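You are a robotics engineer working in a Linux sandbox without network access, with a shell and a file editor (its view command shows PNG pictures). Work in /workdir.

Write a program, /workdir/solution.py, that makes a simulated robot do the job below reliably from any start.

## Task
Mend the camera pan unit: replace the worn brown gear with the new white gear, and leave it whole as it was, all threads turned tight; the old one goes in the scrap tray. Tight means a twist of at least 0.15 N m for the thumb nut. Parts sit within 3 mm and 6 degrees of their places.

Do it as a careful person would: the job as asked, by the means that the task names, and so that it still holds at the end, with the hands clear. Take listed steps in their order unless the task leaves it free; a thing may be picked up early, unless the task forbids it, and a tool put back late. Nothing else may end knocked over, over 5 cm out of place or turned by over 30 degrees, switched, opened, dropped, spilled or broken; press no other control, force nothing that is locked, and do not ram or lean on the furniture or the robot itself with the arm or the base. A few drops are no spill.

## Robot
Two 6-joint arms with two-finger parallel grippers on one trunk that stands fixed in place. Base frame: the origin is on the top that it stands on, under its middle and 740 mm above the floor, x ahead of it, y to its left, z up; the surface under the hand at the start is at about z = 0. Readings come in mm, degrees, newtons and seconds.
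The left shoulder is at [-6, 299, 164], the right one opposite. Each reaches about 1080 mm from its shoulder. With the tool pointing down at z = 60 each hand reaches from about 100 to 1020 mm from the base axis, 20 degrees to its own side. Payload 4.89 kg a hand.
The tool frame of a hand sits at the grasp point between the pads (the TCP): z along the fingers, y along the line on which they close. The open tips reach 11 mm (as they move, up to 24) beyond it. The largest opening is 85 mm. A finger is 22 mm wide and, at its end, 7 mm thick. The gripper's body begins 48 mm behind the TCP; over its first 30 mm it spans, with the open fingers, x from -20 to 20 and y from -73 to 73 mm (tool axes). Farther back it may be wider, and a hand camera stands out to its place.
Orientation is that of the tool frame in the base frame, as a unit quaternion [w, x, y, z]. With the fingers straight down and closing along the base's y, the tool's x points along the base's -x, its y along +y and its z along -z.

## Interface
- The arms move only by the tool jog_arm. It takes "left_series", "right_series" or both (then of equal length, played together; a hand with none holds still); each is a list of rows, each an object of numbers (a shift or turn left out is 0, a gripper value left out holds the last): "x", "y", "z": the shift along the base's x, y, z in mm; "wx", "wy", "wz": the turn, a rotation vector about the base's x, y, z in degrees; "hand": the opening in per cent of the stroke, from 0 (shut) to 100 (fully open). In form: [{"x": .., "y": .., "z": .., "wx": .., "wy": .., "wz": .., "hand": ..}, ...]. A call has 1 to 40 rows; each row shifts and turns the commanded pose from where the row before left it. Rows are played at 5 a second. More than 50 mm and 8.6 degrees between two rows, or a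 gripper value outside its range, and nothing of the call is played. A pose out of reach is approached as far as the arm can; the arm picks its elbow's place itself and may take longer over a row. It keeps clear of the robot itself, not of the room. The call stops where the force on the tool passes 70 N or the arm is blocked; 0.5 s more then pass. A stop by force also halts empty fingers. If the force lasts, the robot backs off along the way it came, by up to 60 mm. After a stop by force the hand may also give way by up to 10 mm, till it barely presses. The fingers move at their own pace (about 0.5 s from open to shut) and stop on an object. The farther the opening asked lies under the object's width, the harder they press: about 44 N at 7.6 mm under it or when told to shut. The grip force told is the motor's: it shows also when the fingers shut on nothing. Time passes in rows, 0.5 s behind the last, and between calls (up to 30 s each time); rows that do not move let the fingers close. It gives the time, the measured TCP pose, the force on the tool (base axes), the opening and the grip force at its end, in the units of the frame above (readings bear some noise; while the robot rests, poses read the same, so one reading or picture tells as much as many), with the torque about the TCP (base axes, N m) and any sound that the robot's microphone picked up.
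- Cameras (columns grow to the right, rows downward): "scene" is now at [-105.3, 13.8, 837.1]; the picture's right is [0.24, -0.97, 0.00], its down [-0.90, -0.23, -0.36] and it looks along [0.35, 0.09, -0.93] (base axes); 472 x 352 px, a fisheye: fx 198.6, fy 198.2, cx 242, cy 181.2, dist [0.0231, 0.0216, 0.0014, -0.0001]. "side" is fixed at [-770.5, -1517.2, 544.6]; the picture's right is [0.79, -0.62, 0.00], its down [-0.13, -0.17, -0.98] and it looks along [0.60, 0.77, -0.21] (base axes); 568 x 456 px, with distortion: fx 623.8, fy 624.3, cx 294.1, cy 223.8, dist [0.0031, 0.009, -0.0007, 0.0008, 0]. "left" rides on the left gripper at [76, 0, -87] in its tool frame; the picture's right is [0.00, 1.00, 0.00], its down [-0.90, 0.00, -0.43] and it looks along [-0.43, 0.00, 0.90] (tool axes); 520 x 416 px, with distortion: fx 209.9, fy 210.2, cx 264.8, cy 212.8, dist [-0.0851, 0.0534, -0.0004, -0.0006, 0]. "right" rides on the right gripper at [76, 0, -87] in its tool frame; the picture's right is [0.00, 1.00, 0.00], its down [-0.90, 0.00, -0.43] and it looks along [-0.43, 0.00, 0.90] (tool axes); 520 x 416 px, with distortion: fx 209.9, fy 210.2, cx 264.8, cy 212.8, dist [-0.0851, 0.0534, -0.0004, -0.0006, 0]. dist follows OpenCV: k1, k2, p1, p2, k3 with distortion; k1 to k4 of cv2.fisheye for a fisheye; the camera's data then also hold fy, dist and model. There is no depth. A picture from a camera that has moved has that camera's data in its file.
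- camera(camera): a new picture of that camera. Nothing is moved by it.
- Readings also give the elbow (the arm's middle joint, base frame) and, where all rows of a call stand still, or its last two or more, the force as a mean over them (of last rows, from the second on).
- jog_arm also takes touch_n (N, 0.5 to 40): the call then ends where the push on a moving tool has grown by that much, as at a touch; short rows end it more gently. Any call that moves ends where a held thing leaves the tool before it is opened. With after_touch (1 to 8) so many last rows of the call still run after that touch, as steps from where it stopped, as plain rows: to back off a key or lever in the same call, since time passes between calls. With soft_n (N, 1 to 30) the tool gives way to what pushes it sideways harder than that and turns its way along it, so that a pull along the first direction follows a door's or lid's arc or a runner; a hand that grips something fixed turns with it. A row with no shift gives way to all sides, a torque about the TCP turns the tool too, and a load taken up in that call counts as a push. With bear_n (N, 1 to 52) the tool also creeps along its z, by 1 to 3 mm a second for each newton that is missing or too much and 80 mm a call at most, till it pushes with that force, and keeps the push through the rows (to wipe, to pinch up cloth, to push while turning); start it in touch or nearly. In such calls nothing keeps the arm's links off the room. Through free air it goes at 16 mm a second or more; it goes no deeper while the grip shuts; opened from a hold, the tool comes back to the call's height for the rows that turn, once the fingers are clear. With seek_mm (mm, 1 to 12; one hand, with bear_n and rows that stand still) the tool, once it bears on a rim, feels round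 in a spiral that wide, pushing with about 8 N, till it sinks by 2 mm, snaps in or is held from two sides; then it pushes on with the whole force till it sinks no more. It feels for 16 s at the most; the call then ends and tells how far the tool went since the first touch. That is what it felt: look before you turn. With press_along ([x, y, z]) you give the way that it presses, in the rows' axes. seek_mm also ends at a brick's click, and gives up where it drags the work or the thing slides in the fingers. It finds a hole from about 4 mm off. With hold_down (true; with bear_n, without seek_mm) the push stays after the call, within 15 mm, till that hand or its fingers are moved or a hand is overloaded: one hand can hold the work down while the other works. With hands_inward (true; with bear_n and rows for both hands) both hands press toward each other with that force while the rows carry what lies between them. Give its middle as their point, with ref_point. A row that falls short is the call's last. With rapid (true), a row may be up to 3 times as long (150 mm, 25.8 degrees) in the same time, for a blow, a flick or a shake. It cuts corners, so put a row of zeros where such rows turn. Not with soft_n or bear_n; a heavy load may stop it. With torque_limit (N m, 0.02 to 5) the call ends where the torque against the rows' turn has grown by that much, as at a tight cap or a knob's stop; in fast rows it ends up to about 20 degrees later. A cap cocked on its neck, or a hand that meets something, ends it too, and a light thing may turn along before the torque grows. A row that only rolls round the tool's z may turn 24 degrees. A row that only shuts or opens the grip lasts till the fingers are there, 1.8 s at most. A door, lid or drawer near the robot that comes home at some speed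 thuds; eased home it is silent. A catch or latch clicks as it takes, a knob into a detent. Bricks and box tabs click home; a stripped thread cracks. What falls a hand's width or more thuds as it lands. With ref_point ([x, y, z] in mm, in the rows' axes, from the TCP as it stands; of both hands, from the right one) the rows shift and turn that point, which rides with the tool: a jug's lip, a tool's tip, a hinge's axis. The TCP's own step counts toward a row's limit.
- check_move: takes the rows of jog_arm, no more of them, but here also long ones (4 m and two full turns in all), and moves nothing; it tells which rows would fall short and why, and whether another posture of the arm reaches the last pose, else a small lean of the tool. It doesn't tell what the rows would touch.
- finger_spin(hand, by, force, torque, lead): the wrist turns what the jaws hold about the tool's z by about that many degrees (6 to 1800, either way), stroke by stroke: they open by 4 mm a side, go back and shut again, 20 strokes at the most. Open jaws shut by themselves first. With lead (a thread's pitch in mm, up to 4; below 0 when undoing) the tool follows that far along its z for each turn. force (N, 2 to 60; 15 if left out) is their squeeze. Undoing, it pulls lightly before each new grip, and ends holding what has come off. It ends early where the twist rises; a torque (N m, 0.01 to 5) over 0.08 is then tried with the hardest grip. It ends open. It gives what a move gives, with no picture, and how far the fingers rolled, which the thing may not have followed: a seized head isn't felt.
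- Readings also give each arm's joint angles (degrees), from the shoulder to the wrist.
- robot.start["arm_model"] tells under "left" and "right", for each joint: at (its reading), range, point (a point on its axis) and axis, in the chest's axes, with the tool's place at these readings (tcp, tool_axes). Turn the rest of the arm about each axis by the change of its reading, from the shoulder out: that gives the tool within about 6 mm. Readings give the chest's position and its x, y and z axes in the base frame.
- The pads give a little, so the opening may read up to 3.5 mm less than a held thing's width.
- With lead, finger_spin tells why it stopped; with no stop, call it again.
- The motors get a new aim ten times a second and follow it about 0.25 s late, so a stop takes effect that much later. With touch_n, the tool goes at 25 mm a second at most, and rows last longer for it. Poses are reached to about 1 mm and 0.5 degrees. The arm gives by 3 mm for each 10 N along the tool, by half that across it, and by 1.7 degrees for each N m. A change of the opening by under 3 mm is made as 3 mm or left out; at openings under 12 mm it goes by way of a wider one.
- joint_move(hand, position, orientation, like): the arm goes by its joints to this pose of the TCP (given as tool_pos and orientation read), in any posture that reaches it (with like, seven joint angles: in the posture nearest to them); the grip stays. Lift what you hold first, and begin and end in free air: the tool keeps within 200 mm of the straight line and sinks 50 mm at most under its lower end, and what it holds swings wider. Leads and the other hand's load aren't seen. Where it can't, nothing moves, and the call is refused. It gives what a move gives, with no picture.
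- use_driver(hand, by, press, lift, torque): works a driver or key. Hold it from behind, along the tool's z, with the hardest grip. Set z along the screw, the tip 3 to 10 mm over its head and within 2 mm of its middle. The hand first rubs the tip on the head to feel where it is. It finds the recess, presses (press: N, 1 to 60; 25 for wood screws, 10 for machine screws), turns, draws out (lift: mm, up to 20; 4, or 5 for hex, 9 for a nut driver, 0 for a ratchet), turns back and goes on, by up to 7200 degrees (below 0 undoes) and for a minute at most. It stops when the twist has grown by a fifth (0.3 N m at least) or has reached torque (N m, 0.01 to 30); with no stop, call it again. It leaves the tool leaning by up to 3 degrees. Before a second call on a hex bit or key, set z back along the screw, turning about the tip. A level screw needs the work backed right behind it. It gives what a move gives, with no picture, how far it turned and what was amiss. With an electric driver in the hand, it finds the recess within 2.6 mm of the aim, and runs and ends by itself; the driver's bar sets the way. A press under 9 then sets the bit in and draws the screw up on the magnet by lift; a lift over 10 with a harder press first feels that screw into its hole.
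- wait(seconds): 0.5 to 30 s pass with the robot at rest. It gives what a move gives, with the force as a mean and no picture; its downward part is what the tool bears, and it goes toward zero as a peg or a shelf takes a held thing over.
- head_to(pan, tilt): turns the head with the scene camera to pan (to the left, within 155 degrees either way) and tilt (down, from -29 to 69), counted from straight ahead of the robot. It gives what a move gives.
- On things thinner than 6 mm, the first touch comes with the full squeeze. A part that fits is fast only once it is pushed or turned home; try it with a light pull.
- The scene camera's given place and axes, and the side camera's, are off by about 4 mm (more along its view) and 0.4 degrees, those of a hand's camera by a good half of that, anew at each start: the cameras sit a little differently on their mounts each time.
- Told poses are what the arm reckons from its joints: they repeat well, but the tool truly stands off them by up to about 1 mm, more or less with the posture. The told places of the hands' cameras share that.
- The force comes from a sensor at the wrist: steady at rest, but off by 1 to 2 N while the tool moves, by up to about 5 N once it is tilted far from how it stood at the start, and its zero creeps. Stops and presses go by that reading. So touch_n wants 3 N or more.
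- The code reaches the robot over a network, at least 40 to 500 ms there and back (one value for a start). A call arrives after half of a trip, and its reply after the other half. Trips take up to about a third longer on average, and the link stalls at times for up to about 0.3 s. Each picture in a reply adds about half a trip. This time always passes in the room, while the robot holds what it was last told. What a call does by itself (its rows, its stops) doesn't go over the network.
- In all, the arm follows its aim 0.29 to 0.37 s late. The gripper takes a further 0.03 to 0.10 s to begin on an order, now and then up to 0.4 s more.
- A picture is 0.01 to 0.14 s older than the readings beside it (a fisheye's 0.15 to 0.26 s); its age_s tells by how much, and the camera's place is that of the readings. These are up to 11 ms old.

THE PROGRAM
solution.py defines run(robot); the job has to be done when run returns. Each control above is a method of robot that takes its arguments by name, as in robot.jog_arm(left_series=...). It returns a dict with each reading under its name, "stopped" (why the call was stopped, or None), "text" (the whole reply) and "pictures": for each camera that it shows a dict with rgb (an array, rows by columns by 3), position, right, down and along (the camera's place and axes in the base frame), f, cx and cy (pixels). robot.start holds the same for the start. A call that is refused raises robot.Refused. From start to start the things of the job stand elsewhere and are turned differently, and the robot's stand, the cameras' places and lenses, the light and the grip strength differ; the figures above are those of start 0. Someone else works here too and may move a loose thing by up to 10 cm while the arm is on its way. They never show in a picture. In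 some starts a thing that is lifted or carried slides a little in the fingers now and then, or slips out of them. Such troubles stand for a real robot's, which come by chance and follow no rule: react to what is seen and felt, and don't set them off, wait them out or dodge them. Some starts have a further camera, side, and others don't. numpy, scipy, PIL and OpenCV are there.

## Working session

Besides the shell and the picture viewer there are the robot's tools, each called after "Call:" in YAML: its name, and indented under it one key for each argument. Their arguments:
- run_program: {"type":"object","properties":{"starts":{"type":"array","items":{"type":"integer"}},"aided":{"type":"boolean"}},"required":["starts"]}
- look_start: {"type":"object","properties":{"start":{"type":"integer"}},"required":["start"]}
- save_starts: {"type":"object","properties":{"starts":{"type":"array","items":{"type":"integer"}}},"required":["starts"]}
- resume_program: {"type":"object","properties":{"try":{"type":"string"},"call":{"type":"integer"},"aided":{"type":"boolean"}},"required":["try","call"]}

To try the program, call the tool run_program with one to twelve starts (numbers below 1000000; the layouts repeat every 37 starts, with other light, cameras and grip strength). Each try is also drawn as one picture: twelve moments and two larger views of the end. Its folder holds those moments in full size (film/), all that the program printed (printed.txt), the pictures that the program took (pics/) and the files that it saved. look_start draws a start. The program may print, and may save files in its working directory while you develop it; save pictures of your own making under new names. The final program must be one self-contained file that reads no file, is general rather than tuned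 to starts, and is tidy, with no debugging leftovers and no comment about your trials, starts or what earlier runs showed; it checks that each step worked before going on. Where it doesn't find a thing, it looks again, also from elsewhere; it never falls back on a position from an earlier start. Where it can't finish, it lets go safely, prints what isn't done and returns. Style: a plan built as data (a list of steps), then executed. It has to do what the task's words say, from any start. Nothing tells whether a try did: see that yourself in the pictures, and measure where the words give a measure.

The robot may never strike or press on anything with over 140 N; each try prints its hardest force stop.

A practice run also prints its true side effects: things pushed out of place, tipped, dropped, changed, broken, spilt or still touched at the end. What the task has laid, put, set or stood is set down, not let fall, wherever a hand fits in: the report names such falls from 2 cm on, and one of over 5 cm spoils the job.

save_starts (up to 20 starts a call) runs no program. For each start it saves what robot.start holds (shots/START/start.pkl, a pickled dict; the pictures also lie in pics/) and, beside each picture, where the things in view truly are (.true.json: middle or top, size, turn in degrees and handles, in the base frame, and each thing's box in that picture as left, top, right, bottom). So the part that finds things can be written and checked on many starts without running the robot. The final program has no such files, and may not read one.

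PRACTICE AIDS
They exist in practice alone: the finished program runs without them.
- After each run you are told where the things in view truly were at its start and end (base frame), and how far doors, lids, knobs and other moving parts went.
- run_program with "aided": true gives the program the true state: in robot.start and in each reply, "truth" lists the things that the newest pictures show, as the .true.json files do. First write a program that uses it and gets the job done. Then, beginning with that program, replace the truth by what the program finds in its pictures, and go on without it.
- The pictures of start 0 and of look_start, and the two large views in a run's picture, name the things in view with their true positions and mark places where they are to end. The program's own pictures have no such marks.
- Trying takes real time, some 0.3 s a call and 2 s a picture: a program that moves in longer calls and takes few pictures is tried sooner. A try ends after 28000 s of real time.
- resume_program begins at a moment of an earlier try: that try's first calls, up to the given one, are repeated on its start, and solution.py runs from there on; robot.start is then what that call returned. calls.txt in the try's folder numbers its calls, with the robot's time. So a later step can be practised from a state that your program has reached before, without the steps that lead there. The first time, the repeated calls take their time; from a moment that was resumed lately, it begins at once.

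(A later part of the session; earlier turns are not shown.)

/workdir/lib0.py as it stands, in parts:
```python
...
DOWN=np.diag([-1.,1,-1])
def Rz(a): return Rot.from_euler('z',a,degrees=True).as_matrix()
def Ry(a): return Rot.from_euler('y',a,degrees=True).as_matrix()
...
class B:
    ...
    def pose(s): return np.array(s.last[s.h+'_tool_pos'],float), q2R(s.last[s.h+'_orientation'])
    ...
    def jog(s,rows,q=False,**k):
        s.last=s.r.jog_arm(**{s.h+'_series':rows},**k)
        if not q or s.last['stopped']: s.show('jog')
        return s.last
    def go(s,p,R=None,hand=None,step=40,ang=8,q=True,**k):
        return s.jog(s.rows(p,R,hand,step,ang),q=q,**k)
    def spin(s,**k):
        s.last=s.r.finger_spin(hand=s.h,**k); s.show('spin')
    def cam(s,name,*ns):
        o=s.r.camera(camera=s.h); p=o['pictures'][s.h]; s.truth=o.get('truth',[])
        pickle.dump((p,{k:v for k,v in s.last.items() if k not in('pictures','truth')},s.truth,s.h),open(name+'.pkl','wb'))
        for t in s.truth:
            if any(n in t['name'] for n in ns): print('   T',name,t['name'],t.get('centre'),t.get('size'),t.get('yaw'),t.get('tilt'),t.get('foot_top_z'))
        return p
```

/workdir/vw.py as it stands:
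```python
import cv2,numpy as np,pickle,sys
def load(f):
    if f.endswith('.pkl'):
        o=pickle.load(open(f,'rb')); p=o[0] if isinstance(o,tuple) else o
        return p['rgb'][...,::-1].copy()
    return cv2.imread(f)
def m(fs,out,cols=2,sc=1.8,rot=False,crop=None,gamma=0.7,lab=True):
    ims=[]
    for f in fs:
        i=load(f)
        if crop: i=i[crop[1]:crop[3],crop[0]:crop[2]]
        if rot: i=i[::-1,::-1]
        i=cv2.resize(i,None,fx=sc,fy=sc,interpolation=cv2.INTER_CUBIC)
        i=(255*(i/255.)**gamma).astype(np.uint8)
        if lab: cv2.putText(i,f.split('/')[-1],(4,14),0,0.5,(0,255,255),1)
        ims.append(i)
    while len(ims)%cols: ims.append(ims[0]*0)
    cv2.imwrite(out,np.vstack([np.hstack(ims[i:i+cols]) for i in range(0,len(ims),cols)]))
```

Call:
run_program:
  starts: [0]
  aided: true

```text
start 0: the program ran to its end; ended at 231 s after 41 calls; force stops 0; side effects: pan nut1 is still touched; picture: runs/007_start0/film.png
truly, at the start (base frame, mm): pan unit housing middle [167.0, -79.0, 48.0], turned -59.0 degrees; white gear middle [189.0, 235.0, 15.0], turned -129.0 degrees; blue gear middle [168.0, -81.0, 65.0], turned -59.0 degrees; brass output gear middle [184.0, -108.0, 87.0], turned -59.0 degrees; bearing plate middle [167.0, -79.0, 81.0], turned -59.0 degrees; thumb nut middle [128.0, -12.0, 92.0], turned -59.0 degrees; study camera middle [179.0, -111.0, 123.0], turned -59.0 degrees; worn brown gear middle [153.0, -56.0, 57.0], turned -59.0 degrees; pan scrap top [349.0, -318.0, 4.0], turned -90.0 degrees; pan unit leaflet middle [482.0, -2.0, 133.0], turned -93.0 degrees; scrap tray middle [349.0, -318.0, 9.0], turned -90.0 degrees
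truly, at the end (base frame, mm): pan unit housing middle [167.0, -80.0, 48.0], turned -60.0 degrees; white gear middle [189.0, 235.0, 15.0], turned -129.0 degrees; blue gear middle [168.0, -81.0, 65.0], turned -60.0 degrees; brass output gear middle [184.0, -108.0, 87.0], turned -59.0 degrees; bearing plate middle [167.0, -80.0, 81.0], turned -60.0 degrees; thumb nut middle [128.0, -12.0, 92.0], turned -60.0 degrees; thumb nut middle [207.0, -147.0, 103.0], turned 17.0 degrees; study camera middle [294.0, 56.0, 22.0], turned -59.0 degrees; worn brown gear middle [154.0, -56.0, 57.0], turned -60.0 degrees; pan scrap top [349.0, -318.0, 4.0], turned -90.0 degrees; plate rest middle [45.0, -190.0, 9.0], turned -90.0 degrees; scrap tray middle [349.0, -318.0, 9.0], turned -90.0 degrees; pan unit leaflet middle [482.0, -2.0, 133.0], turned -93.0 degrees; spares tray middle [189.0, 235.0, 9.0], turned -129.0 degrees
84.6, -107.2, 152.6] F [0.1, 0.1, -1.6] M [0.0, 0.02, 0.01] w 43.9 g 25.5 
jog 24.5 [184.6, -107.2, 153.7] F [-0.4, 0.4, -1.7] M [-0.05, -0.05, -0.01] w 43.9 g 25.6 
jog 25.9 [184.3, -107.5, 155.8] F [-0.4, 0.2, -0.4] M [-0.03, -0.07, 0.0] w 43.9 g 25.8 heard: pop
jog 27.4 [184.6, -107.4, 157.6] F [0.1, -0.2, -0.4] M [0.03, 0.01, -0.01] w 43.9 g 25.1 
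jog 28.8 [184.4, -107.3, 159.5] F [0.0, -0.2, -0.4] M [0.04, -0.01, 0.0] w 43.9 g 25.8 
   T c1 pan unit housing [167.0, -79.0, 48.0] [190.0, 80.0, 96.0] -59.0 0 [0.0, 96.0]
   T c1 brass output gear [184.0, -108.0, 87.0] [48.0, 48.0, 50.0] -59.0 0 [62.0, 112.0]
   T c1 study camera [179.0, -111.0, 137.0] [44.0, 44.0, 43.0] -59.0 0 [116.0, 159.0]
   T c2 pan unit housing [167.0, -79.0, 48.0] [190.0, 80.0, 96.0] -59.0 0 [0.0, 96.0]
   T c2 brass output gear [184.0, -108.0, 87.0] [48.0, 48.0, 50.0] -59.0 0 [62.0, 112.0]
   T c2 study camera [178.0, -111.0, 177.0] [44.0, 44.0, 43.0] -59.0 0 [156.0, 199.0]
jog 36.1 [300.1, 59.7, 43.8] F [-0.1, 0.1, 0.7] M [-0.06, -0.07, 0.04] w 43.9 g 25.8 stopped in row 6 (left hand): TOUCH
jog 37.3 [300.0, 59.8, 43.8] F [-0.3, 0.3, 0.1] M [-0.05, -0.05, 0.03] w 64.1 g 0.0 
   T c3 study camera [294.0, 56.0, 22.0] [44.0, 44.0, 43.0] -59.0 0 [0.0, 43.0]
   T c4 study camera [294.0, 56.0, 22.0] [44.0, 44.0, 43.0] -59.0 0 [0.0, 43.0]
spin 110.8 [206.5, -146.9, 114.8] F [-0.2, 0.1, 0.0] M [-0.01, -0.02, 0.01] w 32.8 g 0.1 fingers rolled: -800.0 | strokes: 5
   T n1 pan unit housing [167.0, -79.0, 48.0] [190.0, 80.0, 96.0] -60.0 0 [0.0, 96.0]
   T n1 thumb nut [128.0, -12.0, 92.0] [22.0, 22.0, 18.0] -60.0 0 [83.0, 101.0]
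   T n1 thumb nut [207.0, -147.0, 95.0] [22.0, 22.0, 18.0] 20.0 0 [86.0, 104.0]
spin 185.1 [206.4, -147.1, 117.5] F [0.0, -0.1, 0.2] M [0.03, 0.0, 0.0] w 32.8 g 0.0 fingers rolled: -900.0 | strokes: 6
   T n2 pan unit housing [167.0, -80.0, 48.0] [190.0, 80.0, 96.0] -60.0 0 [0.0, 96.0]
   T n2 thumb nut [128.0, -12.0, 92.0] [22.0, 22.0, 18.0] -60.0 0 [83.0, 101.0]
   T n2 thumb nut [207.0, -147.0, 97.0] [22.0, 22.0, 18.0] -161.0 0 [88.0, 106.0]
spin 231.0 [207.0, -146.8, 123.8] F [-0.2, 0.6, -0.4] M [-0.08, -0.02, 0.02] w 22.0 g 43.9 fingers rolled: -540.0 | strokes: 4 | stopped: it has come off its thread and is still held
   T n3 pan unit housing [167.0, -80.0, 48.0] [190.0, 80.0, 96.0] -60.0 0 [0.0, 96.0]
   T n3 thumb nut [128.0, -12.0, 92.0] [22.0, 22.0, 18.0] -60.0 0 [83.0, 101.0]
   T n3 thumb nut [207.0, -147.0, 103.0] [22.0, 22.0, 18.0] 17.0 1 [94.0, 113.0]
```

```bash
cd /workdir; head -14 runs/007_start0/printed.txt; tail -4 runs/007_start0/calls.txt; python3 - <<'E'
from vw import *
P='runs/007_start0/'
m([P+f'{n}.pkl' for n in ['c0','c2','s0','s1','n0','n3']],'v/b.png',3,2.0,True,(105,60,425,340))
E
```

```text
jog 13.2 [184.6, -107.2, 144.9] F [-0.5, 0.1, 3.2] M [0.08, -0.01, 0.03] w 43.9 g 25.8 
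jog 14.6 [184.6, -107.2, 144.9] F [-0.5, 0.0, 2.9] M [0.1, -0.03, 0.02] w 43.9 g 25.7 
jog 16.0 [184.5, -107.4, 145.3] F [0.0, -0.4, -1.5] M [0.07, 0.0, 0.02] w 43.9 g 25.6 
jog 17.4 [184.5, -107.3, 146.7] F [0.1, 0.4, -1.9] M [-0.04, -0.01, 0.0] w 43.9 g 25.8 
jog 18.9 [184.6, -107.2, 148.1] F [0.4, 0.2, -1.6] M [-0.04, 0.05, 0.0] w 43.9 g 25.5 
jog 20.3 [184.5, -107.3, 149.5] F [-0.3, 0.3, -2.1] M [-0.02, -0.03, -0.01] w 43.9 g 25.6 
jog 21.7 [184.3, -107.3, 150.9] F [0.3, 0.2, -2.5] M [-0.03, 0.03, -0.01] w 43.9 g 26.0 
jog 23.1 [184.6, -107.2, 152.6] F [0.1, 0.1, -1.6] M [0.0, 0.02, 0.01] w 43.9 g 25.5 
jog 24.5 [184.6, -107.2, 153.7] F [-0.4, 0.4, -1.7] M [-0.05, -0.05, -0.01] w 43.9 g 25.6 
jog 25.9 [184.3, -107.5, 155.8] F [-0.4, 0.2, -0.4] M [-0.03, -0.07, 0.0] w 43.9 g 25.8 heard: pop
jog 27.4 [184.6, -107.4, 157.6] F [0.1, -0.2, -0.4] M [0.03, 0.01, -0.01] w 43.9 g 25.1 
jog 28.8 [184.4, -107.3, 159.5] F [0.0, -0.2, -0.4] M [0.04, -0.01, 0.0] w 43.9 g 25.8 
   T c1 pan unit housing [167.0, -79.0, 48.0] [190.0, 80.0, 96.0] -59.0 0 [0.0, 96.0]
   T c1 brass output gear [184.0, -108.0, 87.0] [48.0, 48.0, 50.0] -59.0 0 [62.0, 112.0]
38 185.1 s finger_spin
39 185.2 s camera
40 231.0 s finger_spin
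41 231.1 s camera
```

View /workdir/v/b.png

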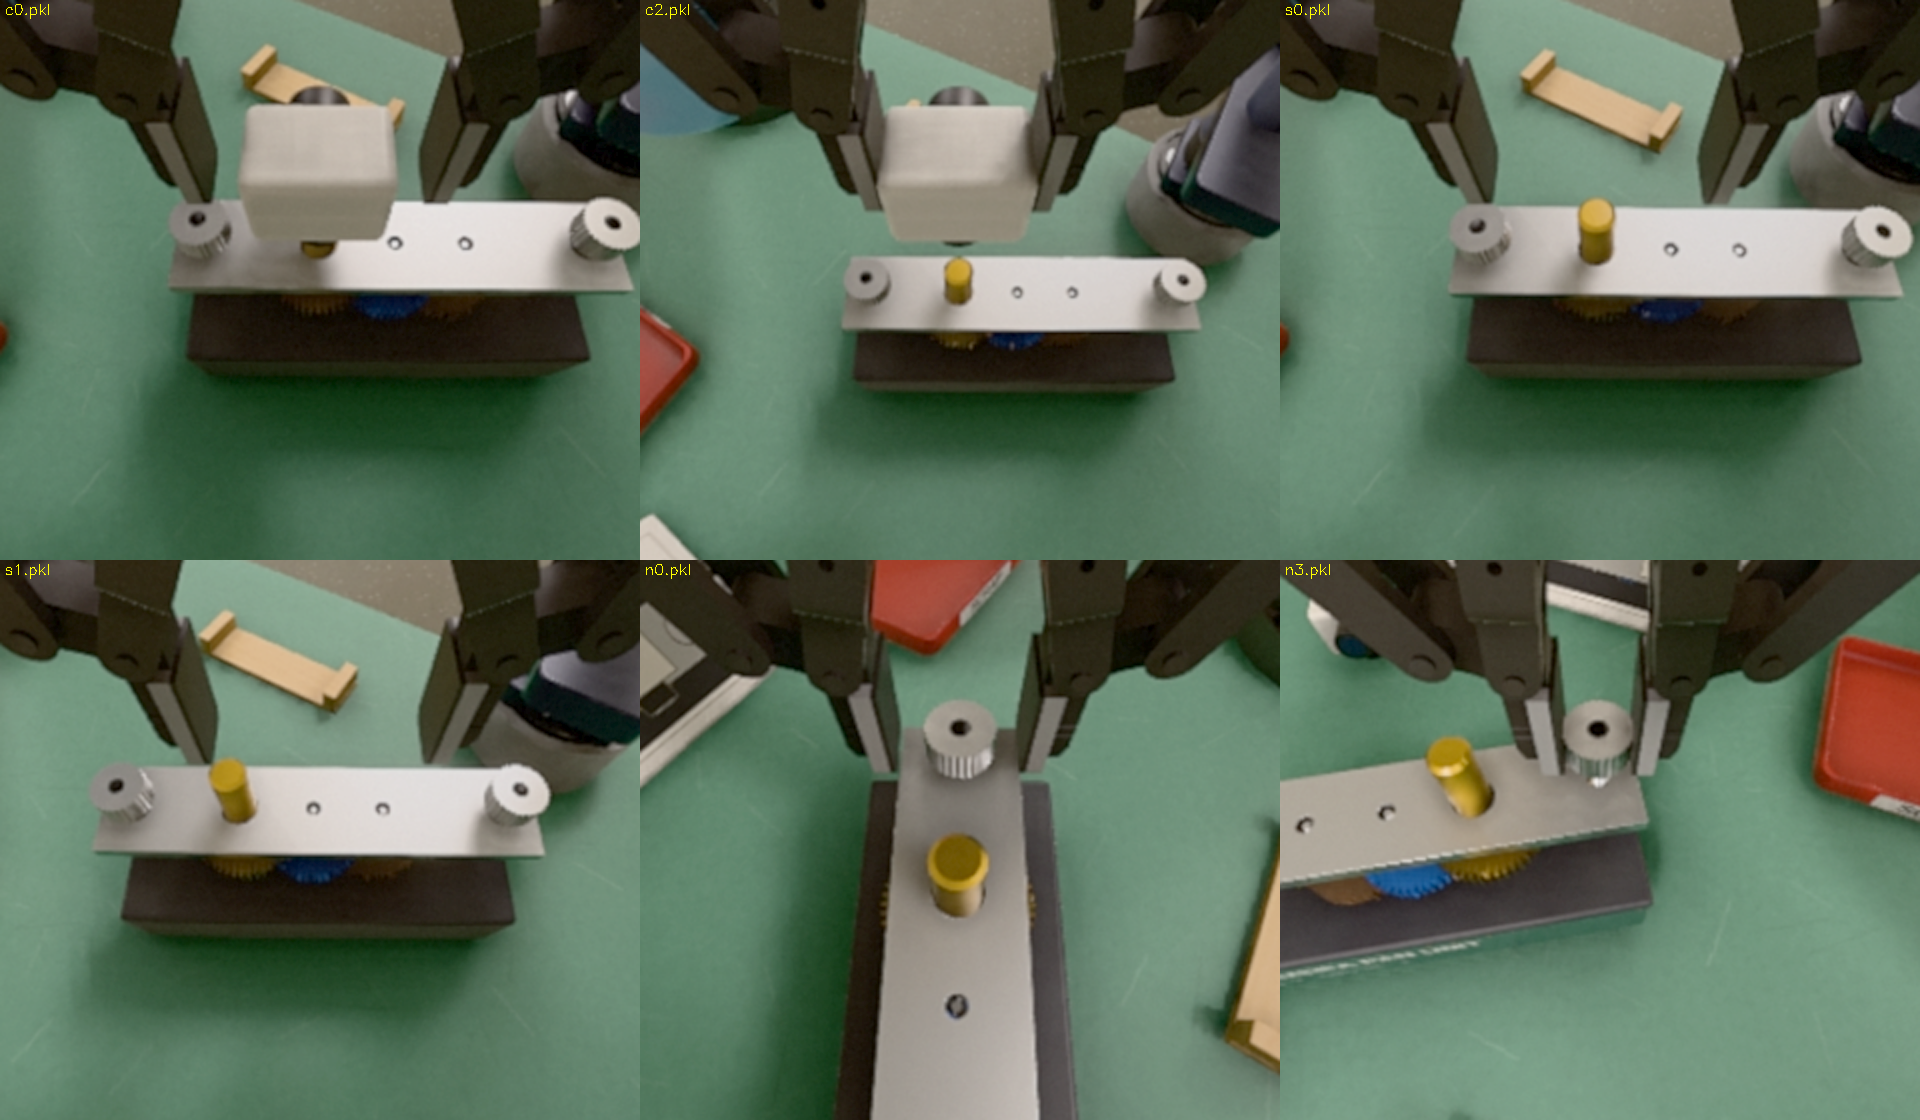

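```bash
cd /workdir; cat lib0.py > solution.py; cat >> solution.py <<'E'
def run(robot):
    b=B(robot)
    c=np.array([167,-79.5,0.]); U=Rz(-59.6)
    def park(xy,z,R,op,name,*ns):
        p,_=b.pose(); b.go([p[0],p[1],170],step=15)
        b.go([*xy,170],R); b.cam(name+'_air',*ns); b.go([*xy,z+12],R); b.jog([dict(z=-5)]*5,touch_n=3)
        b.jog([dict(hand=op)]); b.cam(name+'_down',*ns); b.go([*xy,170],R)
    R=Rz(-59.6)@DOWN
    park([300,-10],32,R,45,'nut1','nut')
    b.go(c+U@[-78,0,170],Rz(-149.6)@DOWN)
    b.go(c+U@[-78,0,113],step=20)
    for i in range(5):
        b.spin(by=-1800,lead=-1.0,torque=0.6,force=20)
        if b.last['left_grip_width']<23: break
    b.cam('n2','nut','housing')
    park([300,-60],32,R,45,'nut2','nut')
    b.go(c+U@[-10,0,170],Rz(-149.6)@DOWN);  b.cam('p0','plate','housing')
    b.go(c+U@[0,0,130],Rz(-149.6)@DOWN);  b.cam('p1')
    b.go(c+U@[-5,0,170],R,hand=65)
    b.go(c+U@[-5,0,99],R,step=20); b.cam('p2')
    b.jog([dict(hand=38)])
    for i in range(6):
        b.jog([dict(z=3)]*2+[{},{}]); 
    b.cam('p3','plate','gear','spacer','housing')
    park([220,100],22,R,65,'plate','plate')
    b.go(c+U@[0,0,170],Rz(-149.6)@DOWN,hand=100);  b.cam('g0','gear','spacer','housing')
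    b.go(c+U@[0,0,130]);  b.cam('g1')
    b.go(c+U@[-27,0,170],R,hand=35)
    b.go(c+U@[-27,0,93.5],R,step=20); b.cam('sp0')
    b.jog([dict(hand=8)]); b.jog([dict(z=2)]*8); b.cam('sp1','spacer')
    park([260,-100],25,R,35,'spacer','spacer')
    b.go(c+U@[33,0,170],R,hand=35)
    b.go(c+U@[33,0,118],R,step=20); b.cam('br0')
    b.jog([dict(hand=8)]); 
    for i in range(4): b.jog([dict(z=3)]*2+[{},{}])
    b.cam('br1','brass','blue')
    park([290,-160],56,R,35,'brass','brass')
    b.go(c+U@[1.7,0,170],R,hand=35)
    b.go(c+U@[1.7,0,87],R,step=20); b.cam('bl0')
    b.jog([dict(hand=10)]); 
    for i in range(4): b.jog([dict(z=3)]*2+[{},{}])
    b.cam('bl1','blue','brown')
    park([330,-110],33,R,35,'blue','blue')
    b.go(c+U@[-27,0,170],R,hand=35)
    b.go(c+U@[-27,0,79],R,step=20); b.cam('bw0')
    b.jog([dict(hand=10)]); 
    for i in range(4): b.jog([dict(z=3)]*2+[{},{}])
    b.cam('bw1','brown')
    park([330,-310],37,R,35,'brown','brown')
    b.go(c+U@[0,0,170],Rz(-149.6)@DOWN,hand=100);  b.cam('h0','housing')
    b.go(c+U@[0,0,120]);  b.cam('h1')
    b.go(c+U@[0,40,120],Rz(-149.6)@Ry(-30)@DOWN)
    b.go(c+U@[0,30,90],Rz(-149.6)@Ry(-45)@DOWN);  b.cam('h2')
    b.go(c+U@[0,0,170],Rz(-149.6)@DOWN)
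E
```

```text
(no output)
```

Call:
resume_program:
  try: "007_start0"
  call: 40
  aided: true

```text
start 0: the program ran to its end; ended at 556 s after 122 calls; force stops 0; side effects: none; picture: runs/008_start0/film.png
truly, at the start (base frame, mm): pan unit housing middle [167.0, -79.0, 48.0], turned -59.0 degrees; white gear middle [189.0, 235.0, 15.0], turned -129.0 degrees; blue gear middle [168.0, -81.0, 65.0], turned -59.0 degrees; brass output gear middle [184.0, -108.0, 87.0], turned -59.0 degrees; bearing plate middle [167.0, -79.0, 81.0], turned -59.0 degrees; thumb nut middle [128.0, -12.0, 92.0], turned -59.0 degrees; study camera middle [179.0, -111.0, 123.0], turned -59.0 degrees; worn brown gear middle [153.0, -56.0, 57.0], turned -59.0 degrees; pan scrap top [349.0, -318.0, 4.0], turned -90.0 degrees; pan unit leaflet middle [482.0, -2.0, 133.0], turned -93.0 degrees; scrap tray middle [349.0, -318.0, 9.0], turned -90.0 degrees
truly, at the end (base frame, mm): pan unit housing middle [167.0, -80.0, 48.0], turned -60.0 degrees; white gear middle [189.0, 235.0, 15.0], turned -129.0 degrees; blue gear middle [330.0, -109.0, 11.0], turned -65.0 degrees; brass output gear middle [290.0, -160.0, 25.0], turned -60.0 degrees; orange spacer middle [260.0, -99.0, 4.0], turned -60.0 degrees; bearing plate middle [223.0, 95.0, 14.0], turned -60.0 degrees; thumb nut middle [300.0, -59.0, 9.0], turned -137.0 degrees; study camera middle [295.0, 57.0, 22.0], turned -59.0 degrees; worn brown gear middle [330.0, -310.0, 15.0], turned -60.0 degrees; pan scrap top [349.0, -318.0, 4.0], turned -90.0 degrees; scrap tray middle [349.0, -318.0, 9.0], turned -90.0 degrees; plate rest middle [45.0, -190.0, 9.0], turned -90.0 degrees; pan unit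 leaflet middle [482.0, -2.0, 133.0], turned -93.0 degrees
.3, -160.1, 56.4] F [0.4, -0.4, 1.1] M [0.0, 0.05, 0.03] w 14.0 g 29.4 stopped in row 5 (left hand): TOUCH
jog 504.1 [290.2, -160.0, 56.4] F [0.0, -0.2, 0.2] M [0.04, 0.01, 0.01] w 29.9 g 0.0 
   T brass_down brass output gear [290.0, -160.0, 25.0] [48.0, 48.0, 50.0] -60.0 0 [0.0, 50.0]
jog 510.6 [168.3, -81.2, 87.0] F [-0.2, -0.1, 0.4] M [-0.04, 0.03, 0.02] w 12.2 g 17.8 
jog 512.3 [168.3, -81.2, 92.6] F [0.3, 0.4, 0.1] M [-0.05, 0.05, 0.02] w 12.2 g 17.5 
jog 513.9 [168.1, -81.5, 99.2] F [0.4, 0.4, -0.3] M [-0.06, 0.04, 0.01] w 12.2 g 17.8 
jog 515.5 [168.1, -81.4, 104.9] F [0.4, 0.3, -0.6] M [-0.04, 0.04, -0.01] w 12.2 g 18.3 
jog 517.1 [168.3, -81.5, 110.8] F [0.3, -0.1, -0.3] M [0.03, 0.06, 0.01] w 12.2 g 18.0 
   T bl1 blue gear [168.0, -81.0, 89.0] [44.0, 44.0, 22.0] -60.0 0 [78.0, 100.0]
   T bl1 worn brown gear [153.0, -56.0, 57.0] [40.0, 40.0, 22.0] -60.0 0 [46.0, 68.0]
   T blue_air blue gear [330.0, -110.0, 148.0] [44.0, 44.0, 22.0] -65.0 0 [137.0, 159.0]
jog 524.3 [330.5, -109.7, 32.5] F [0.6, -0.1, 1.6] M [-0.02, 0.09, 0.03] w 12.2 g 17.4 stopped in row 5 (left hand): TOUCH
jog 525.5 [330.5, -109.6, 32.5] F [0.4, 0.0, 1.0] M [-0.01, 0.08, 0.02] w 29.5 g 0.1 
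   T blue_down blue gear [330.0, -109.0, 11.0] [44.0, 44.0, 22.0] -65.0 0 [0.0, 22.0]
jog 532.5 [154.2, -56.8, 79.2] F [0.3, -0.2, 0.0] M [-0.02, 0.12, 0.01] w 12.2 g 16.5 
jog 534.1 [154.1, -56.6, 85.1] F [-0.2, 0.0, -0.6] M [0.0, -0.03, 0.0] w 12.2 g 17.0 
jog 535.8 [154.0, -56.3, 90.9] F [1.3, -0.4, 0.1] M [0.08, 0.19, -0.01] w 12.2 g 17.0 
jog 537.4 [154.0, -56.7, 97.0] F [0.2, 0.3, 0.1] M [-0.04, 0.03, 0.01] w 12.2 g 17.8 
jog 539.0 [153.7, -56.6, 102.9] F [0.5, 0.1, -0.6] M [-0.02, 0.09, 0.0] w 12.2 g 17.3 
   T bw1 worn brown gear [153.0, -56.0, 81.0] [40.0, 40.0, 22.0] -60.0 0 [70.0, 92.0]
   T brown_air worn brown gear [330.0, -309.0, 147.0] [40.0, 40.0, 22.0] -60.0 1 [136.0, 158.0]
jog 547.0 [330.2, -310.8, 36.8] F [0.3, -0.6, 1.0] M [0.05, 0.04, 0.02] w 12.2 g 16.9 stopped in row 5 (left hand): TOUCH
jog 548.2 [330.3, -310.7, 36.8] F [0.8, 0.0, 0.2] M [0.01, 0.1, 0.01] w 29.5 g 0.0 
   T brown_down worn brown gear [330.0, -310.0, 15.0] [40.0, 40.0, 22.0] -60.0 0 [4.0, 26.0]
jog 551.4 [306.8, -276.8, 170.9] F [0.2, 0.3, 0.3] M [-0.07, 0.05, 0.01] w 85.3 g 0.1 stops so far: 1 | stopped in row 4 (left hand): the arm was blocked (arm near the other arm); the commanded pose is now the measured one
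   T h0 pan unit housing [167.0, -80.0, 48.0] [190.0, 80.0, 96.0] -60.0 0 [0.0, 96.0]
```

```bash
cd /workdir; head -48 runs/008_start0/printed.txt | cut -c1-200; python3 - <<'E'
from vw import *
P='runs/008_start0/'
m([P+f'{n}.pkl' for n in ['p1','p3','plate_down','g1','sp0','sp1','br1','bl1','bw1','nut1_air','h1','h2']],'v/b.png',4,1.7,True,(120,80,410,340))
E
```

```text
   T nut1_air thumb nut [128.0, -12.0, 92.0] [22.0, 22.0, 18.0] -60.0 0 [83.0, 101.0]
   T nut1_air thumb nut [300.0, -10.0, 149.0] [22.0, 22.0, 18.0] -62.0 1 [140.0, 159.0]
jog 239.0 [300.1, -10.3, 29.5] F [0.1, 0.0, 1.0] M [-0.05, -0.02, 0.02] w 22.0 g 43.9 stopped in row 5 (left hand): TOUCH
jog 240.2 [300.1, -10.3, 29.4] F [0.1, 0.0, 0.5] M [0.0, 0.03, 0.02] w 38.9 g 0.1 
   T nut1_down thumb nut [128.0, -12.0, 92.0] [22.0, 22.0, 18.0] -60.0 0 [83.0, 101.0]
   T nut1_down thumb nut [300.0, -10.0, 9.0] [22.0, 22.0, 18.0] -62.0 0 [0.0, 18.0]
spin 312.4 [127.6, -12.6, 116.9] F [-0.2, 0.4, 0.0] M [-0.05, -0.03, 0.0] w 32.8 g 0.1 fingers rolled: -960.0 | strokes: 6
spin 386.6 [127.8, -12.1, 119.4] F [-0.1, 0.1, 0.0] M [0.0, 0.0, 0.0] w 32.8 g 0.1 fingers rolled: -900.0 | strokes: 6
spin 417.1 [127.6, -11.9, 124.7] F [0.2, 0.0, -0.8] M [0.0, 0.03, 0.0] w 22.0 g 43.7 fingers rolled: -360.0 | strokes: 3 | stopped: it has come off its thread and is still held
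   T n2 pan unit housing [167.0, -79.0, 48.0] [190.0, 80.0, 96.0] -60.0 0 [0.0, 96.0]
   T n2 thumb nut [127.0, -12.0, 103.0] [22.0, 22.0, 18.0] 4.0 1 [94.0, 113.0]
   T n2 thumb nut [300.0, -10.0, 9.0] [22.0, 22.0, 18.0] -62.0 0 [0.0, 18.0]
   T nut2_air thumb nut [301.0, -60.0, 149.0] [22.0, 22.0, 18.0] -138.0 1 [140.0, 158.0]
   T nut2_air thumb nut [300.0, -10.0, 9.0] [22.0, 22.0, 18.0] -62.0 0 [0.0, 18.0]
jog 427.3 [299.8, -59.2, 29.8] F [0.6, 0.3, 0.9] M [-0.05, 0.09, 0.01] w 21.6 g 43.8 stopped in row 5 (left hand): TOUCH
jog 428.5 [299.8, -59.3, 29.7] F [0.0, 0.1, 0.5] M [-0.03, 0.0, 0.01] w 38.5 g 0.1 
   T nut2_down thumb nut [300.0, -59.0, 9.0] [22.0, 22.0, 18.0] -137.0 0 [0.0, 18.0]
   T nut2_down thumb nut [300.0, -10.0, 9.0] [22.0, 22.0, 18.0] -62.0 0 [0.0, 18.0]
   T p0 pan unit housing [167.0, -79.0, 48.0] [190.0, 80.0, 96.0] -60.0 0 [0.0, 96.0]
   T p0 bearing plate [167.0, -79.0, 81.0] [184.0, 40.0, 6.0] -60.0 0 [78.0, 84.0]
   T p0 plate rest [45.0, -190.0, 9.0] [122.0, 34.0, 18.0] -90.0 0 [0.0, 18.0]
jog 442.2 [164.4, -74.8, 98.8] F [0.0, 0.3, 1.0] M [-0.07, -0.01, 0.02] w 40.0 g 43.6 
jog 443.9 [164.5, -74.9, 105.0] F [0.4, 0.0, -1.6] M [0.0, 0.06, 0.01] w 40.0 g 43.2 
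jog 445.5 [164.4, -74.4, 110.8] F [0.4, 0.2, -1.4] M [-0.02, 0.05, 0.0] w 40.0 g 42.7 
jog 447.1 [164.4, -74.7, 117.2] F [0.5, 0.2, -1.0] M [-0.03, 0.08, -0.01] w 40.0 g 43.5 
jog 448.7 [164.4, -74.3, 122.5] F [-0.1, 0.1, -1.2] M [-0.02, -0.02, 0.0] w 40.0 g 44.0 
jog 450.3 [164.5, -74.8, 128.6] F [0.2, 0.5, -1.2] M [-0.05, 0.03, 0.01] w 40.0 g 43.5 
jog 452.0 [164.6, -74.5, 134.6] F [0.0, 0.2, -1.4] M [-0.02, 0.01, 0.0] w 40.0 g 43.0 
   T p3 pan unit housing [167.0, -79.0, 48.0] [190.0, 80.0, 96.0] -60.0 0 [0.0, 96.0]
   T p3 white gear [189.0, 235.0, 15.0] [40.0, 40.0, 22.0] -129.0 0 [4.0, 26.0]
   T p3 blue gear [168.0, -81.0, 65.0] [44.0, 44.0, 22.0] -60.0 0 [54.0, 76.0]
   T p3 brass output gear [184.0, -107.0, 87.0] [48.0, 48.0, 50.0] -60.0 0 [62.0, 112.0]
   T p3 bearing plate [167.0, -79.0, 116.0] [184.0, 40.0, 6.0] -60.0 0 [113.0, 119.0]
   T p3 worn brown gear [153.0, -56.0, 57.0] [40.0, 40.0, 22.0] -60.0 0 [46.0, 68.0]
   T p3 plate rest [45.0, -190.0, 9.0] [122.0, 34.0, 18.0] -90.0 0 [0.0, 18.0]
   T plate_air bearing plate [222.0, 95.0, 151.0] [184.0, 40.0, 6.0] -59.0 0 [148.0, 154.0]
   T plate_air plate rest [45.0, -190.0, 9.0] [122.0, 34.0, 18.0] -90.0 0 [0.0, 18.0]
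jog 458.7 [220.7, 99.6, 32.6] F [0.8, 0.0, 1.7] M [-0.2, -0.01, 0.01] w 40.0 g 43.4 stopped in row 3 (left hand): TOUCH
jog 459.9 [220.4, 99.9, 32.4] F [-0.2, 0.2, 0.4] M [-0.03, -0.02, 0.02] w 55.4 g 0.0 
   T plate_down bearing plate [223.0, 95.0, 14.0] [184.0, 40.0, 6.0] -60.0 7 [0.0, 28.0]
   T plate_down plate rest [45.0, -190.0, 9.0] [122.0, 34.0, 18.0] -90.0 0 [0.0, 18.0]
   T g0 pan unit housing [167.0, -79.0, 48.0] [190.0, 80.0, 96.0] -60.0 0 [0.0, 96.0]
   T g0 white gear [189.0, 235.0, 15.0] [40.0, 40.0, 22.0] -129.0 0 [4.0, 26.0]
   T g0 blue gear [168.0, -81.0, 65.0] [44.0, 44.0, 22.0] -60.0 0 [54.0, 76.0]
   T g0 brass output gear [184.0, -107.0, 87.0] [48.0, 48.0, 50.0] -60.0 0 [62.0, 112.0]
   T g0 orange spacer [153.0, -56.0, 72.0] [13.0, 13.0, 9.0] -60.0 0 [68.0, 77.0]
   T g0 worn brown gear [153.0, -56.0, 57.0] [40.0, 40.0, 22.0] -60.0 0 [46.0, 68.0]
jog 472.9 [153.6, -56.6, 93.7] F [0.0, 0.4, 0.3] M [-0.06, 0.01, 0.03] w 13.0 g 25.1 
```

View /workdir/v/b.png

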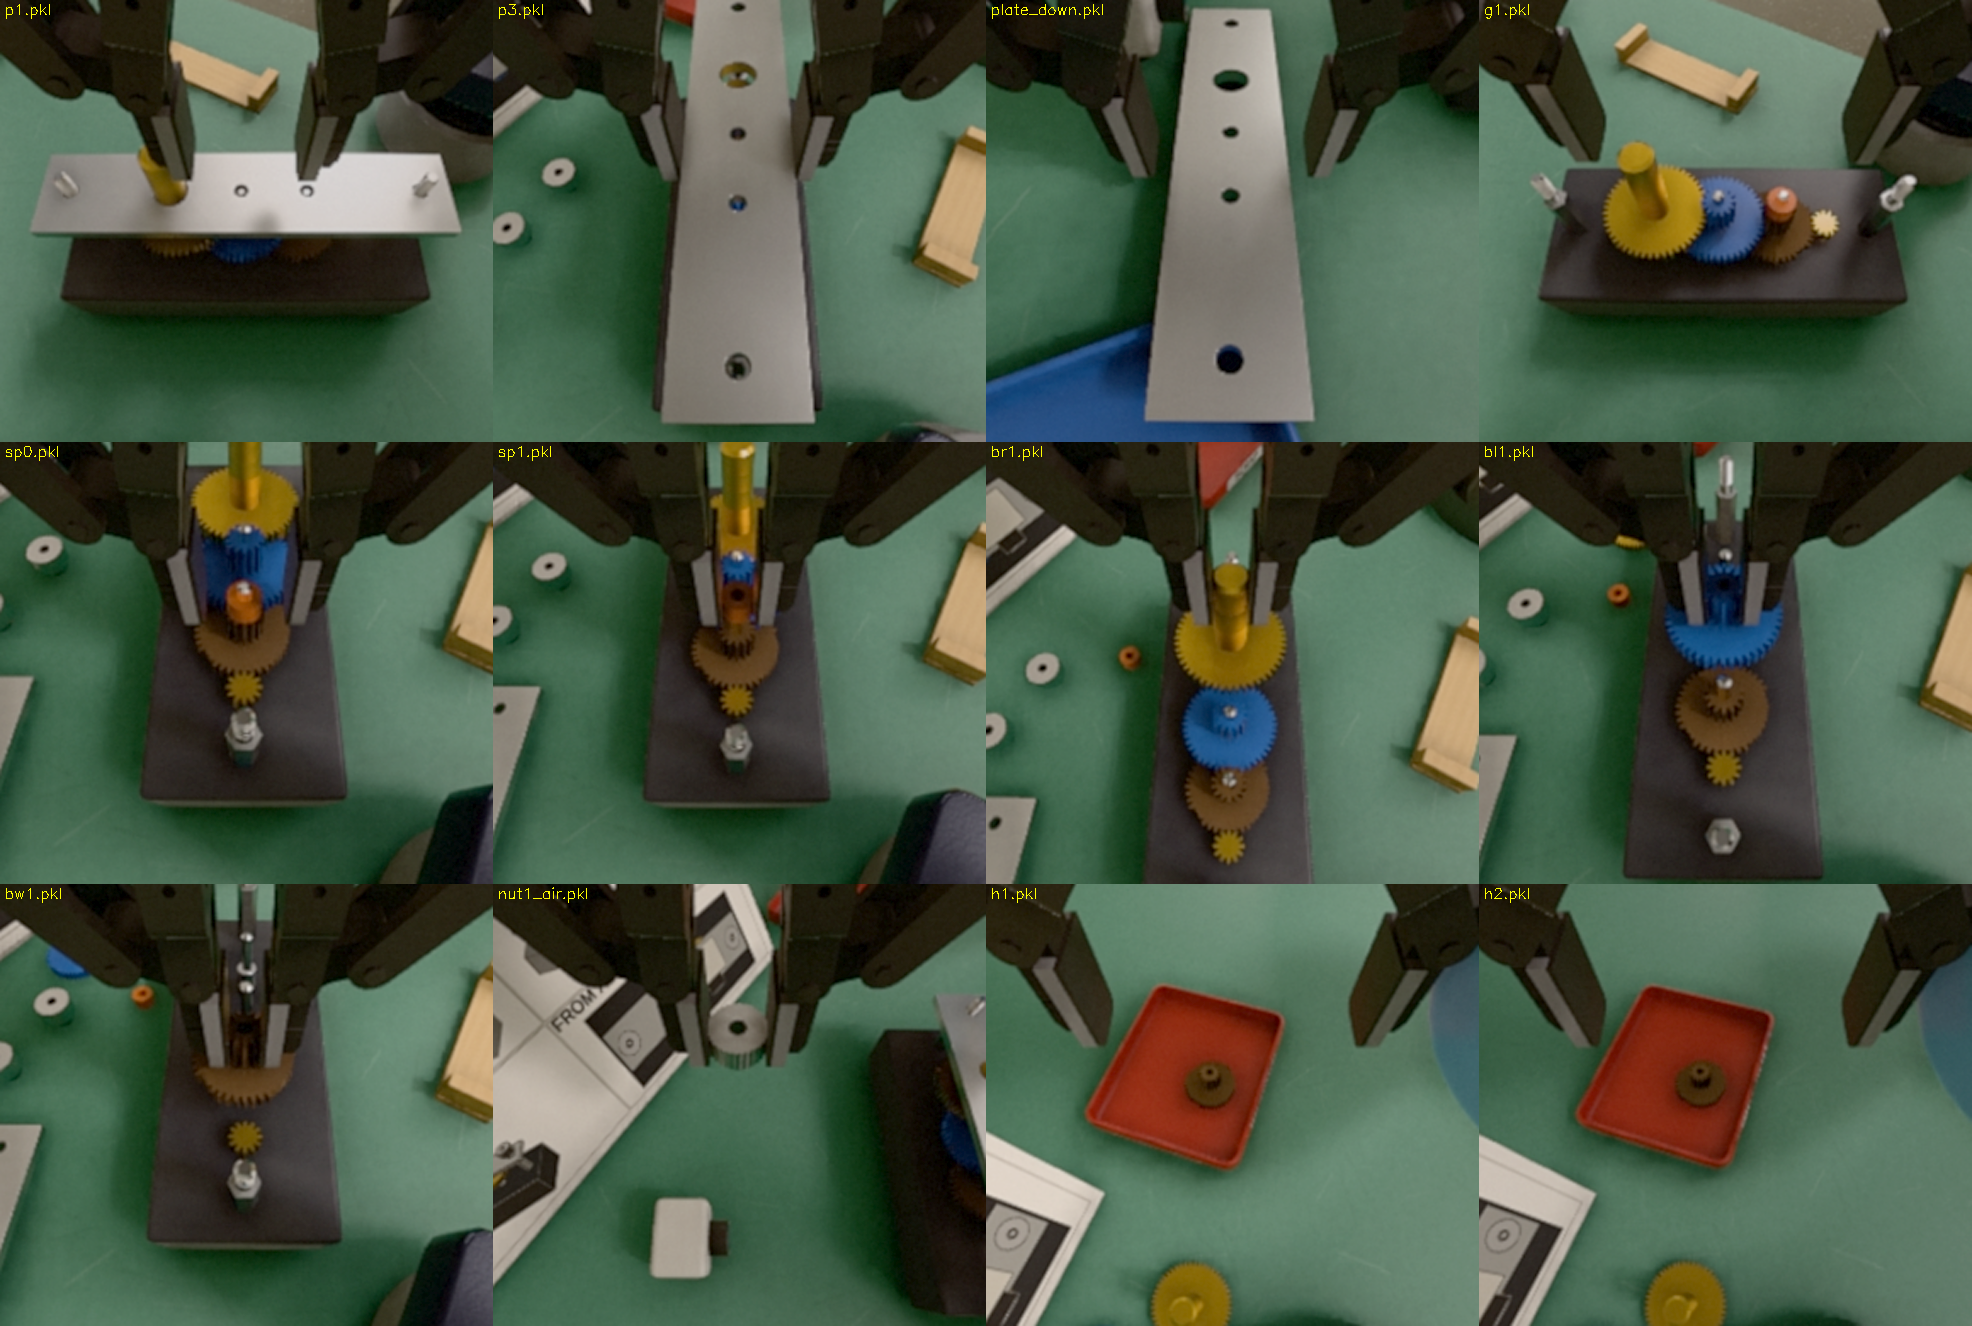

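```bash
cd /workdir; tail -12 runs/008_start0/calls.txt; cat lib0.py > solution.py; cat >> solution.py <<'E'
def run(robot):
    b=B(robot)
    c=np.array([167,-79.5,0.]); U=Rz(-59.6); R=Rz(-59.6)@DOWN
    p,_=b.pose(); b.go([p[0],p[1],170],step=15)
    b.go([250,-150,190],R)
    b.go(c+U@[0,0,190],Rz(-149.6)@DOWN,hand=100);  b.cam('h0','housing')
    b.go(c+U@[0,0,125]);  b.cam('h1')
    b.go(c+U@[0,40,125],Rz(-149.6)@Ry(-30)@DOWN)
    b.go(c+U@[0,25,92],Rz(-149.6)@Ry(-45)@DOWN);  b.cam('h2')
    b.go(c+U@[0,0,170],Rz(-149.6)@DOWN)
    for k,ps in enumerate([-194,-105,-59.6,-15,30]):
        b.go(c+U@[0,0,130],Rz(ps)@DOWN); b.cam(f'h{k+3}')
    b.go([200,50,170],R,hand=35)
    b.go([189,235,170],R)
    b.go([189,235,60],R); b.cam('w0')
    b.go([189,235,37],R,step=10); b.jog([dict(hand=8)]); b.go([189,235,170],R,step=25);b.cam('w1','white')
    b.go(c+U@[-27,0,170],R)
    b.go(c+U@[-27,0,125],R); b.cam('w2','white')
    for du,dv in [(0,0),(0,.7),(0,1.4),(0,2.1),(0,2.8),(0,-.7),(0,-1.4),(0,-2.1),(0,-2.8),(1,0),(2,0),(-1,0),(-2,0)]:
        b.go(c+U@[-27+du,dv,122],R); b.go(c+U@[-27+du,dv,122],R)
        print('try',du,dv,U.T@(b.pose()[0]-c))
        b.jog([dict(z=-2)]*23,touch_n=4)
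        b.cam('x','white')
        p,_=b.pose(); b.go([p[0],p[1],122],step=8)
E
```

```text
151 547.0 s jog_arm
152 548.2 s jog_arm
153 548.3 s camera
154 550.0 s jog_arm
155 551.4 s jog_arm
156 551.6 s camera
157 552.6 s jog_arm
158 552.8 s camera
159 553.9 s jog_arm
160 555.0 s jog_arm
161 555.1 s camera
162 556.2 s jog_arm
```

Call:
resume_program:
  try: "008_start0"
  call: 152
  aided: true

```text
start 0: the program ran to its end; ended at 695 s after 96 calls; force stops 0; side effects: none; picture: runs/009_start0/film.png
truly, at the start (base frame, mm): pan unit housing middle [167.0, -79.0, 48.0], turned -59.0 degrees; white gear middle [189.0, 235.0, 15.0], turned -129.0 degrees; blue gear middle [168.0, -81.0, 65.0], turned -59.0 degrees; brass output gear middle [184.0, -108.0, 87.0], turned -59.0 degrees; bearing plate middle [167.0, -79.0, 81.0], turned -59.0 degrees; thumb nut middle [128.0, -12.0, 92.0], turned -59.0 degrees; study camera middle [179.0, -111.0, 123.0], turned -59.0 degrees; worn brown gear middle [153.0, -56.0, 57.0], turned -59.0 degrees; pan scrap top [349.0, -318.0, 4.0], turned -90.0 degrees; pan unit leaflet middle [482.0, -2.0, 133.0], turned -93.0 degrees; scrap tray middle [349.0, -318.0, 9.0], turned -90.0 degrees
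truly, at the end (base frame, mm): pan unit housing middle [167.0, -79.0, 48.0], turned -60.0 degrees; white gear middle [189.0, 235.0, 15.0], turned -129.0 degrees; blue gear middle [330.0, -109.0, 11.0], turned -60.0 degrees; brass output gear middle [291.0, -160.0, 25.0], turned -61.0 degrees; orange spacer middle [260.0, -99.0, 4.0], turned -60.0 degrees; bearing plate middle [224.0, 95.0, 14.0], turned -60.0 degrees; thumb nut middle [300.0, -59.0, 9.0], turned -147.0 degrees; thumb nut middle [300.0, -10.0, 9.0], turned -62.0 degrees; study camera middle [296.0, 57.0, 22.0], turned -59.0 degrees; worn brown gear middle [330.0, -310.0, 15.0], turned -60.0 degrees; pan scrap top [349.0, -318.0, 4.0], turned -90.0 degrees; plate rest middle [45.0, -190.0, 9.0], turned -90.0 degrees; spares tray middle [189.0, 235.0, 9.0], turned -129.0 degrees; pan unit leaflet middle [482.0, -2.0, 133.0], turned -93.0 degrees; scrap tray middle [349.0, -318.0, 9.0], turned -90.0 degrees
0.03] w 6.5 g 0.7 stopped in row 12 (left hand): TOUCH
   T x white gear [189.0, 235.0, 15.0] [40.0, 40.0, 22.0] -129.0 0 [4.0, 26.0]
try 0 2.1 [-27.23390084   1.60145097 122.2       ]
jog 620.9 [154.2, -55.0, 104.4] F [-0.1, -0.4, 0.5] M [-0.01, 0.15, 0.01] w 6.5 g 0.1 stopped in row 11 (left hand): TOUCH
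   T x white gear [189.0, 235.0, 15.0] [40.0, 40.0, 22.0] -129.0 0 [4.0, 26.0]
try 0 2.8 [-26.59101233   2.49961263 122.2       ]
jog 627.4 [155.4, -55.0, 105.7] F [-0.5, -0.3, 0.9] M [-0.05, 0.1, 0.02] w 6.5 g 0.1 stopped in row 11 (left hand): TOUCH
   T x white gear [189.0, 235.0, 15.0] [40.0, 40.0, 22.0] -129.0 0 [4.0, 26.0]
try 0 -0.7 [-26.8866391   -0.57326954 121.9       ]
jog 634.3 [152.7, -56.4, 100.8] F [1.3, -0.4, 0.0] M [0.1, 0.15, 0.0] w 6.1 g 0.3 stopped in row 13 (left hand): TOUCH
   T x white gear [189.0, 235.0, 15.0] [40.0, 40.0, 22.0] -129.0 0 [4.0, 26.0]
try 0 -1.4 [-27.07409722  -0.69516889 121.5       ]
jog 641.1 [152.8, -56.3, 102.2] F [0.9, 0.5, 0.2] M [0.0, 0.04, 0.03] w 6.5 g 0.5 stopped in row 12 (left hand): TOUCH
   T x white gear [189.0, 235.0, 15.0] [40.0, 40.0, 22.0] -129.0 0 [4.0, 26.0]
try 0 -2.1 [-26.2920977   -1.73366625 121.9       ]
jog 647.7 [152.1, -57.5, 105.0] F [0.9, 0.5, 0.9] M [0.04, -0.02, 0.0] w 6.5 g 0.0 stopped in row 11 (left hand): TOUCH
   T x white gear [189.0, 235.0, 15.0] [40.0, 40.0, 22.0] -129.0 0 [4.0, 26.0]
try 0 -2.8 [-27.13739971  -2.97683337 122.1       ]
jog 654.2 [151.2, -58.0, 105.8] F [0.8, 0.6, 1.0] M [0.0, -0.05, 0.01] w 6.5 g 0.3 stopped in row 11 (left hand): TOUCH
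   T x white gear [189.0, 235.0, 15.0] [40.0, 40.0, 22.0] -129.0 0 [4.0, 26.0]
try 1 0 [-2.61368066e+01 -8.56721077e-02  1.22200000e+02]
jog 663.4 [153.8, -57.4, 75.9] F [0.1, -0.2, 0.4] M [0.02, 0.03, 0.03] w 6.1 g 0.1 
   T x white gear [189.0, 235.0, 15.0] [40.0, 40.0, 22.0] -129.0 0 [4.0, 26.0]
try 2 0 [-24.9143321   -0.57101327 121.6       ]
jog 673.1 [154.0, -58.5, 75.7] F [0.5, 0.0, 0.4] M [0.01, 0.08, 0.02] w 6.1 g 0.2 
   T x white gear [189.0, 235.0, 15.0] [40.0, 40.0, 22.0] -129.0 0 [4.0, 26.0]
try -1 0 [-28.25518653  -0.92974944 121.5       ]
jog 682.8 [152.2, -55.3, 76.0] F [0.3, 0.5, -0.4] M [-0.06, 0.06, 0.01] w 6.1 g 0.0 
   T x white gear [189.0, 235.0, 15.0] [40.0, 40.0, 22.0] -129.0 0 [4.0, 26.0]
try -2 0 [-29.65016379  -0.34320153 121.9       ]
jog 692.5 [151.8, -54.4, 76.0] F [0.0, -0.1, 0.2] M [0.01, 0.02, 0.02] w 6.1 g 0.0 
   T x white gear [189.0, 235.0, 15.0] [40.0, 40.0, 22.0] -129.0 0 [4.0, 26.0]
```

```bash
cd /workdir; head -12 runs/009_start0/printed.txt | cut -c1-250; python3 - <<'E'
from vw import *
P='runs/009_start0/'
m([P+f'{n}.pkl' for n in ['h1','h2','h5','w0']],'v/b.png',2,3,True,(110,90,420,320))
E
```

```text
   T h0 pan unit housing [167.0, -79.0, 48.0] [190.0, 80.0, 96.0] -60.0 0 [0.0, 96.0]
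jog 583.6 [188.7, 235.1, 53.5] F [-0.1, 0.1, 0.7] M [-0.01, 0.0, 0.02] w 6.1 g 0.0 
   T w1 white gear [189.0, 235.0, 15.0] [40.0, 40.0, 22.0] -129.0 0 [4.0, 26.0]
   T w2 white gear [189.0, 235.0, 15.0] [40.0, 40.0, 22.0] -129.0 0 [4.0, 26.0]
try 0 0 [-27.29372238   0.70902653 122.1       ]
jog 597.1 [153.9, -56.2, 75.9] F [0.9, 0.0, 0.0] M [-0.01, 0.14, 0.02] w 6.1 g 0.0 
   T x white gear [189.0, 235.0, 15.0] [40.0, 40.0, 22.0] -129.0 0 [4.0, 26.0]
try 0 0.7 [-27.27302978   0.34906568 122.        ]
jog 606.9 [154.0, -56.2, 76.2] F [-0.3, -0.2, 0.6] M [0.02, -0.03, 0.04] w 6.1 g 0.1 
   T x white gear [189.0, 235.0, 15.0] [40.0, 40.0, 22.0] -129.0 0 [4.0, 26.0]
try 0 1.4 [-26.41277238   1.81533891 122.8       ]
jog 614.2 [154.8, -56.2, 104.5] F [-0.5, -1.3, 1.0] M [0.08, 0.13, 0.03] w 6.5 g 0.7 stopped in row 12 (left hand): TOUCH
```

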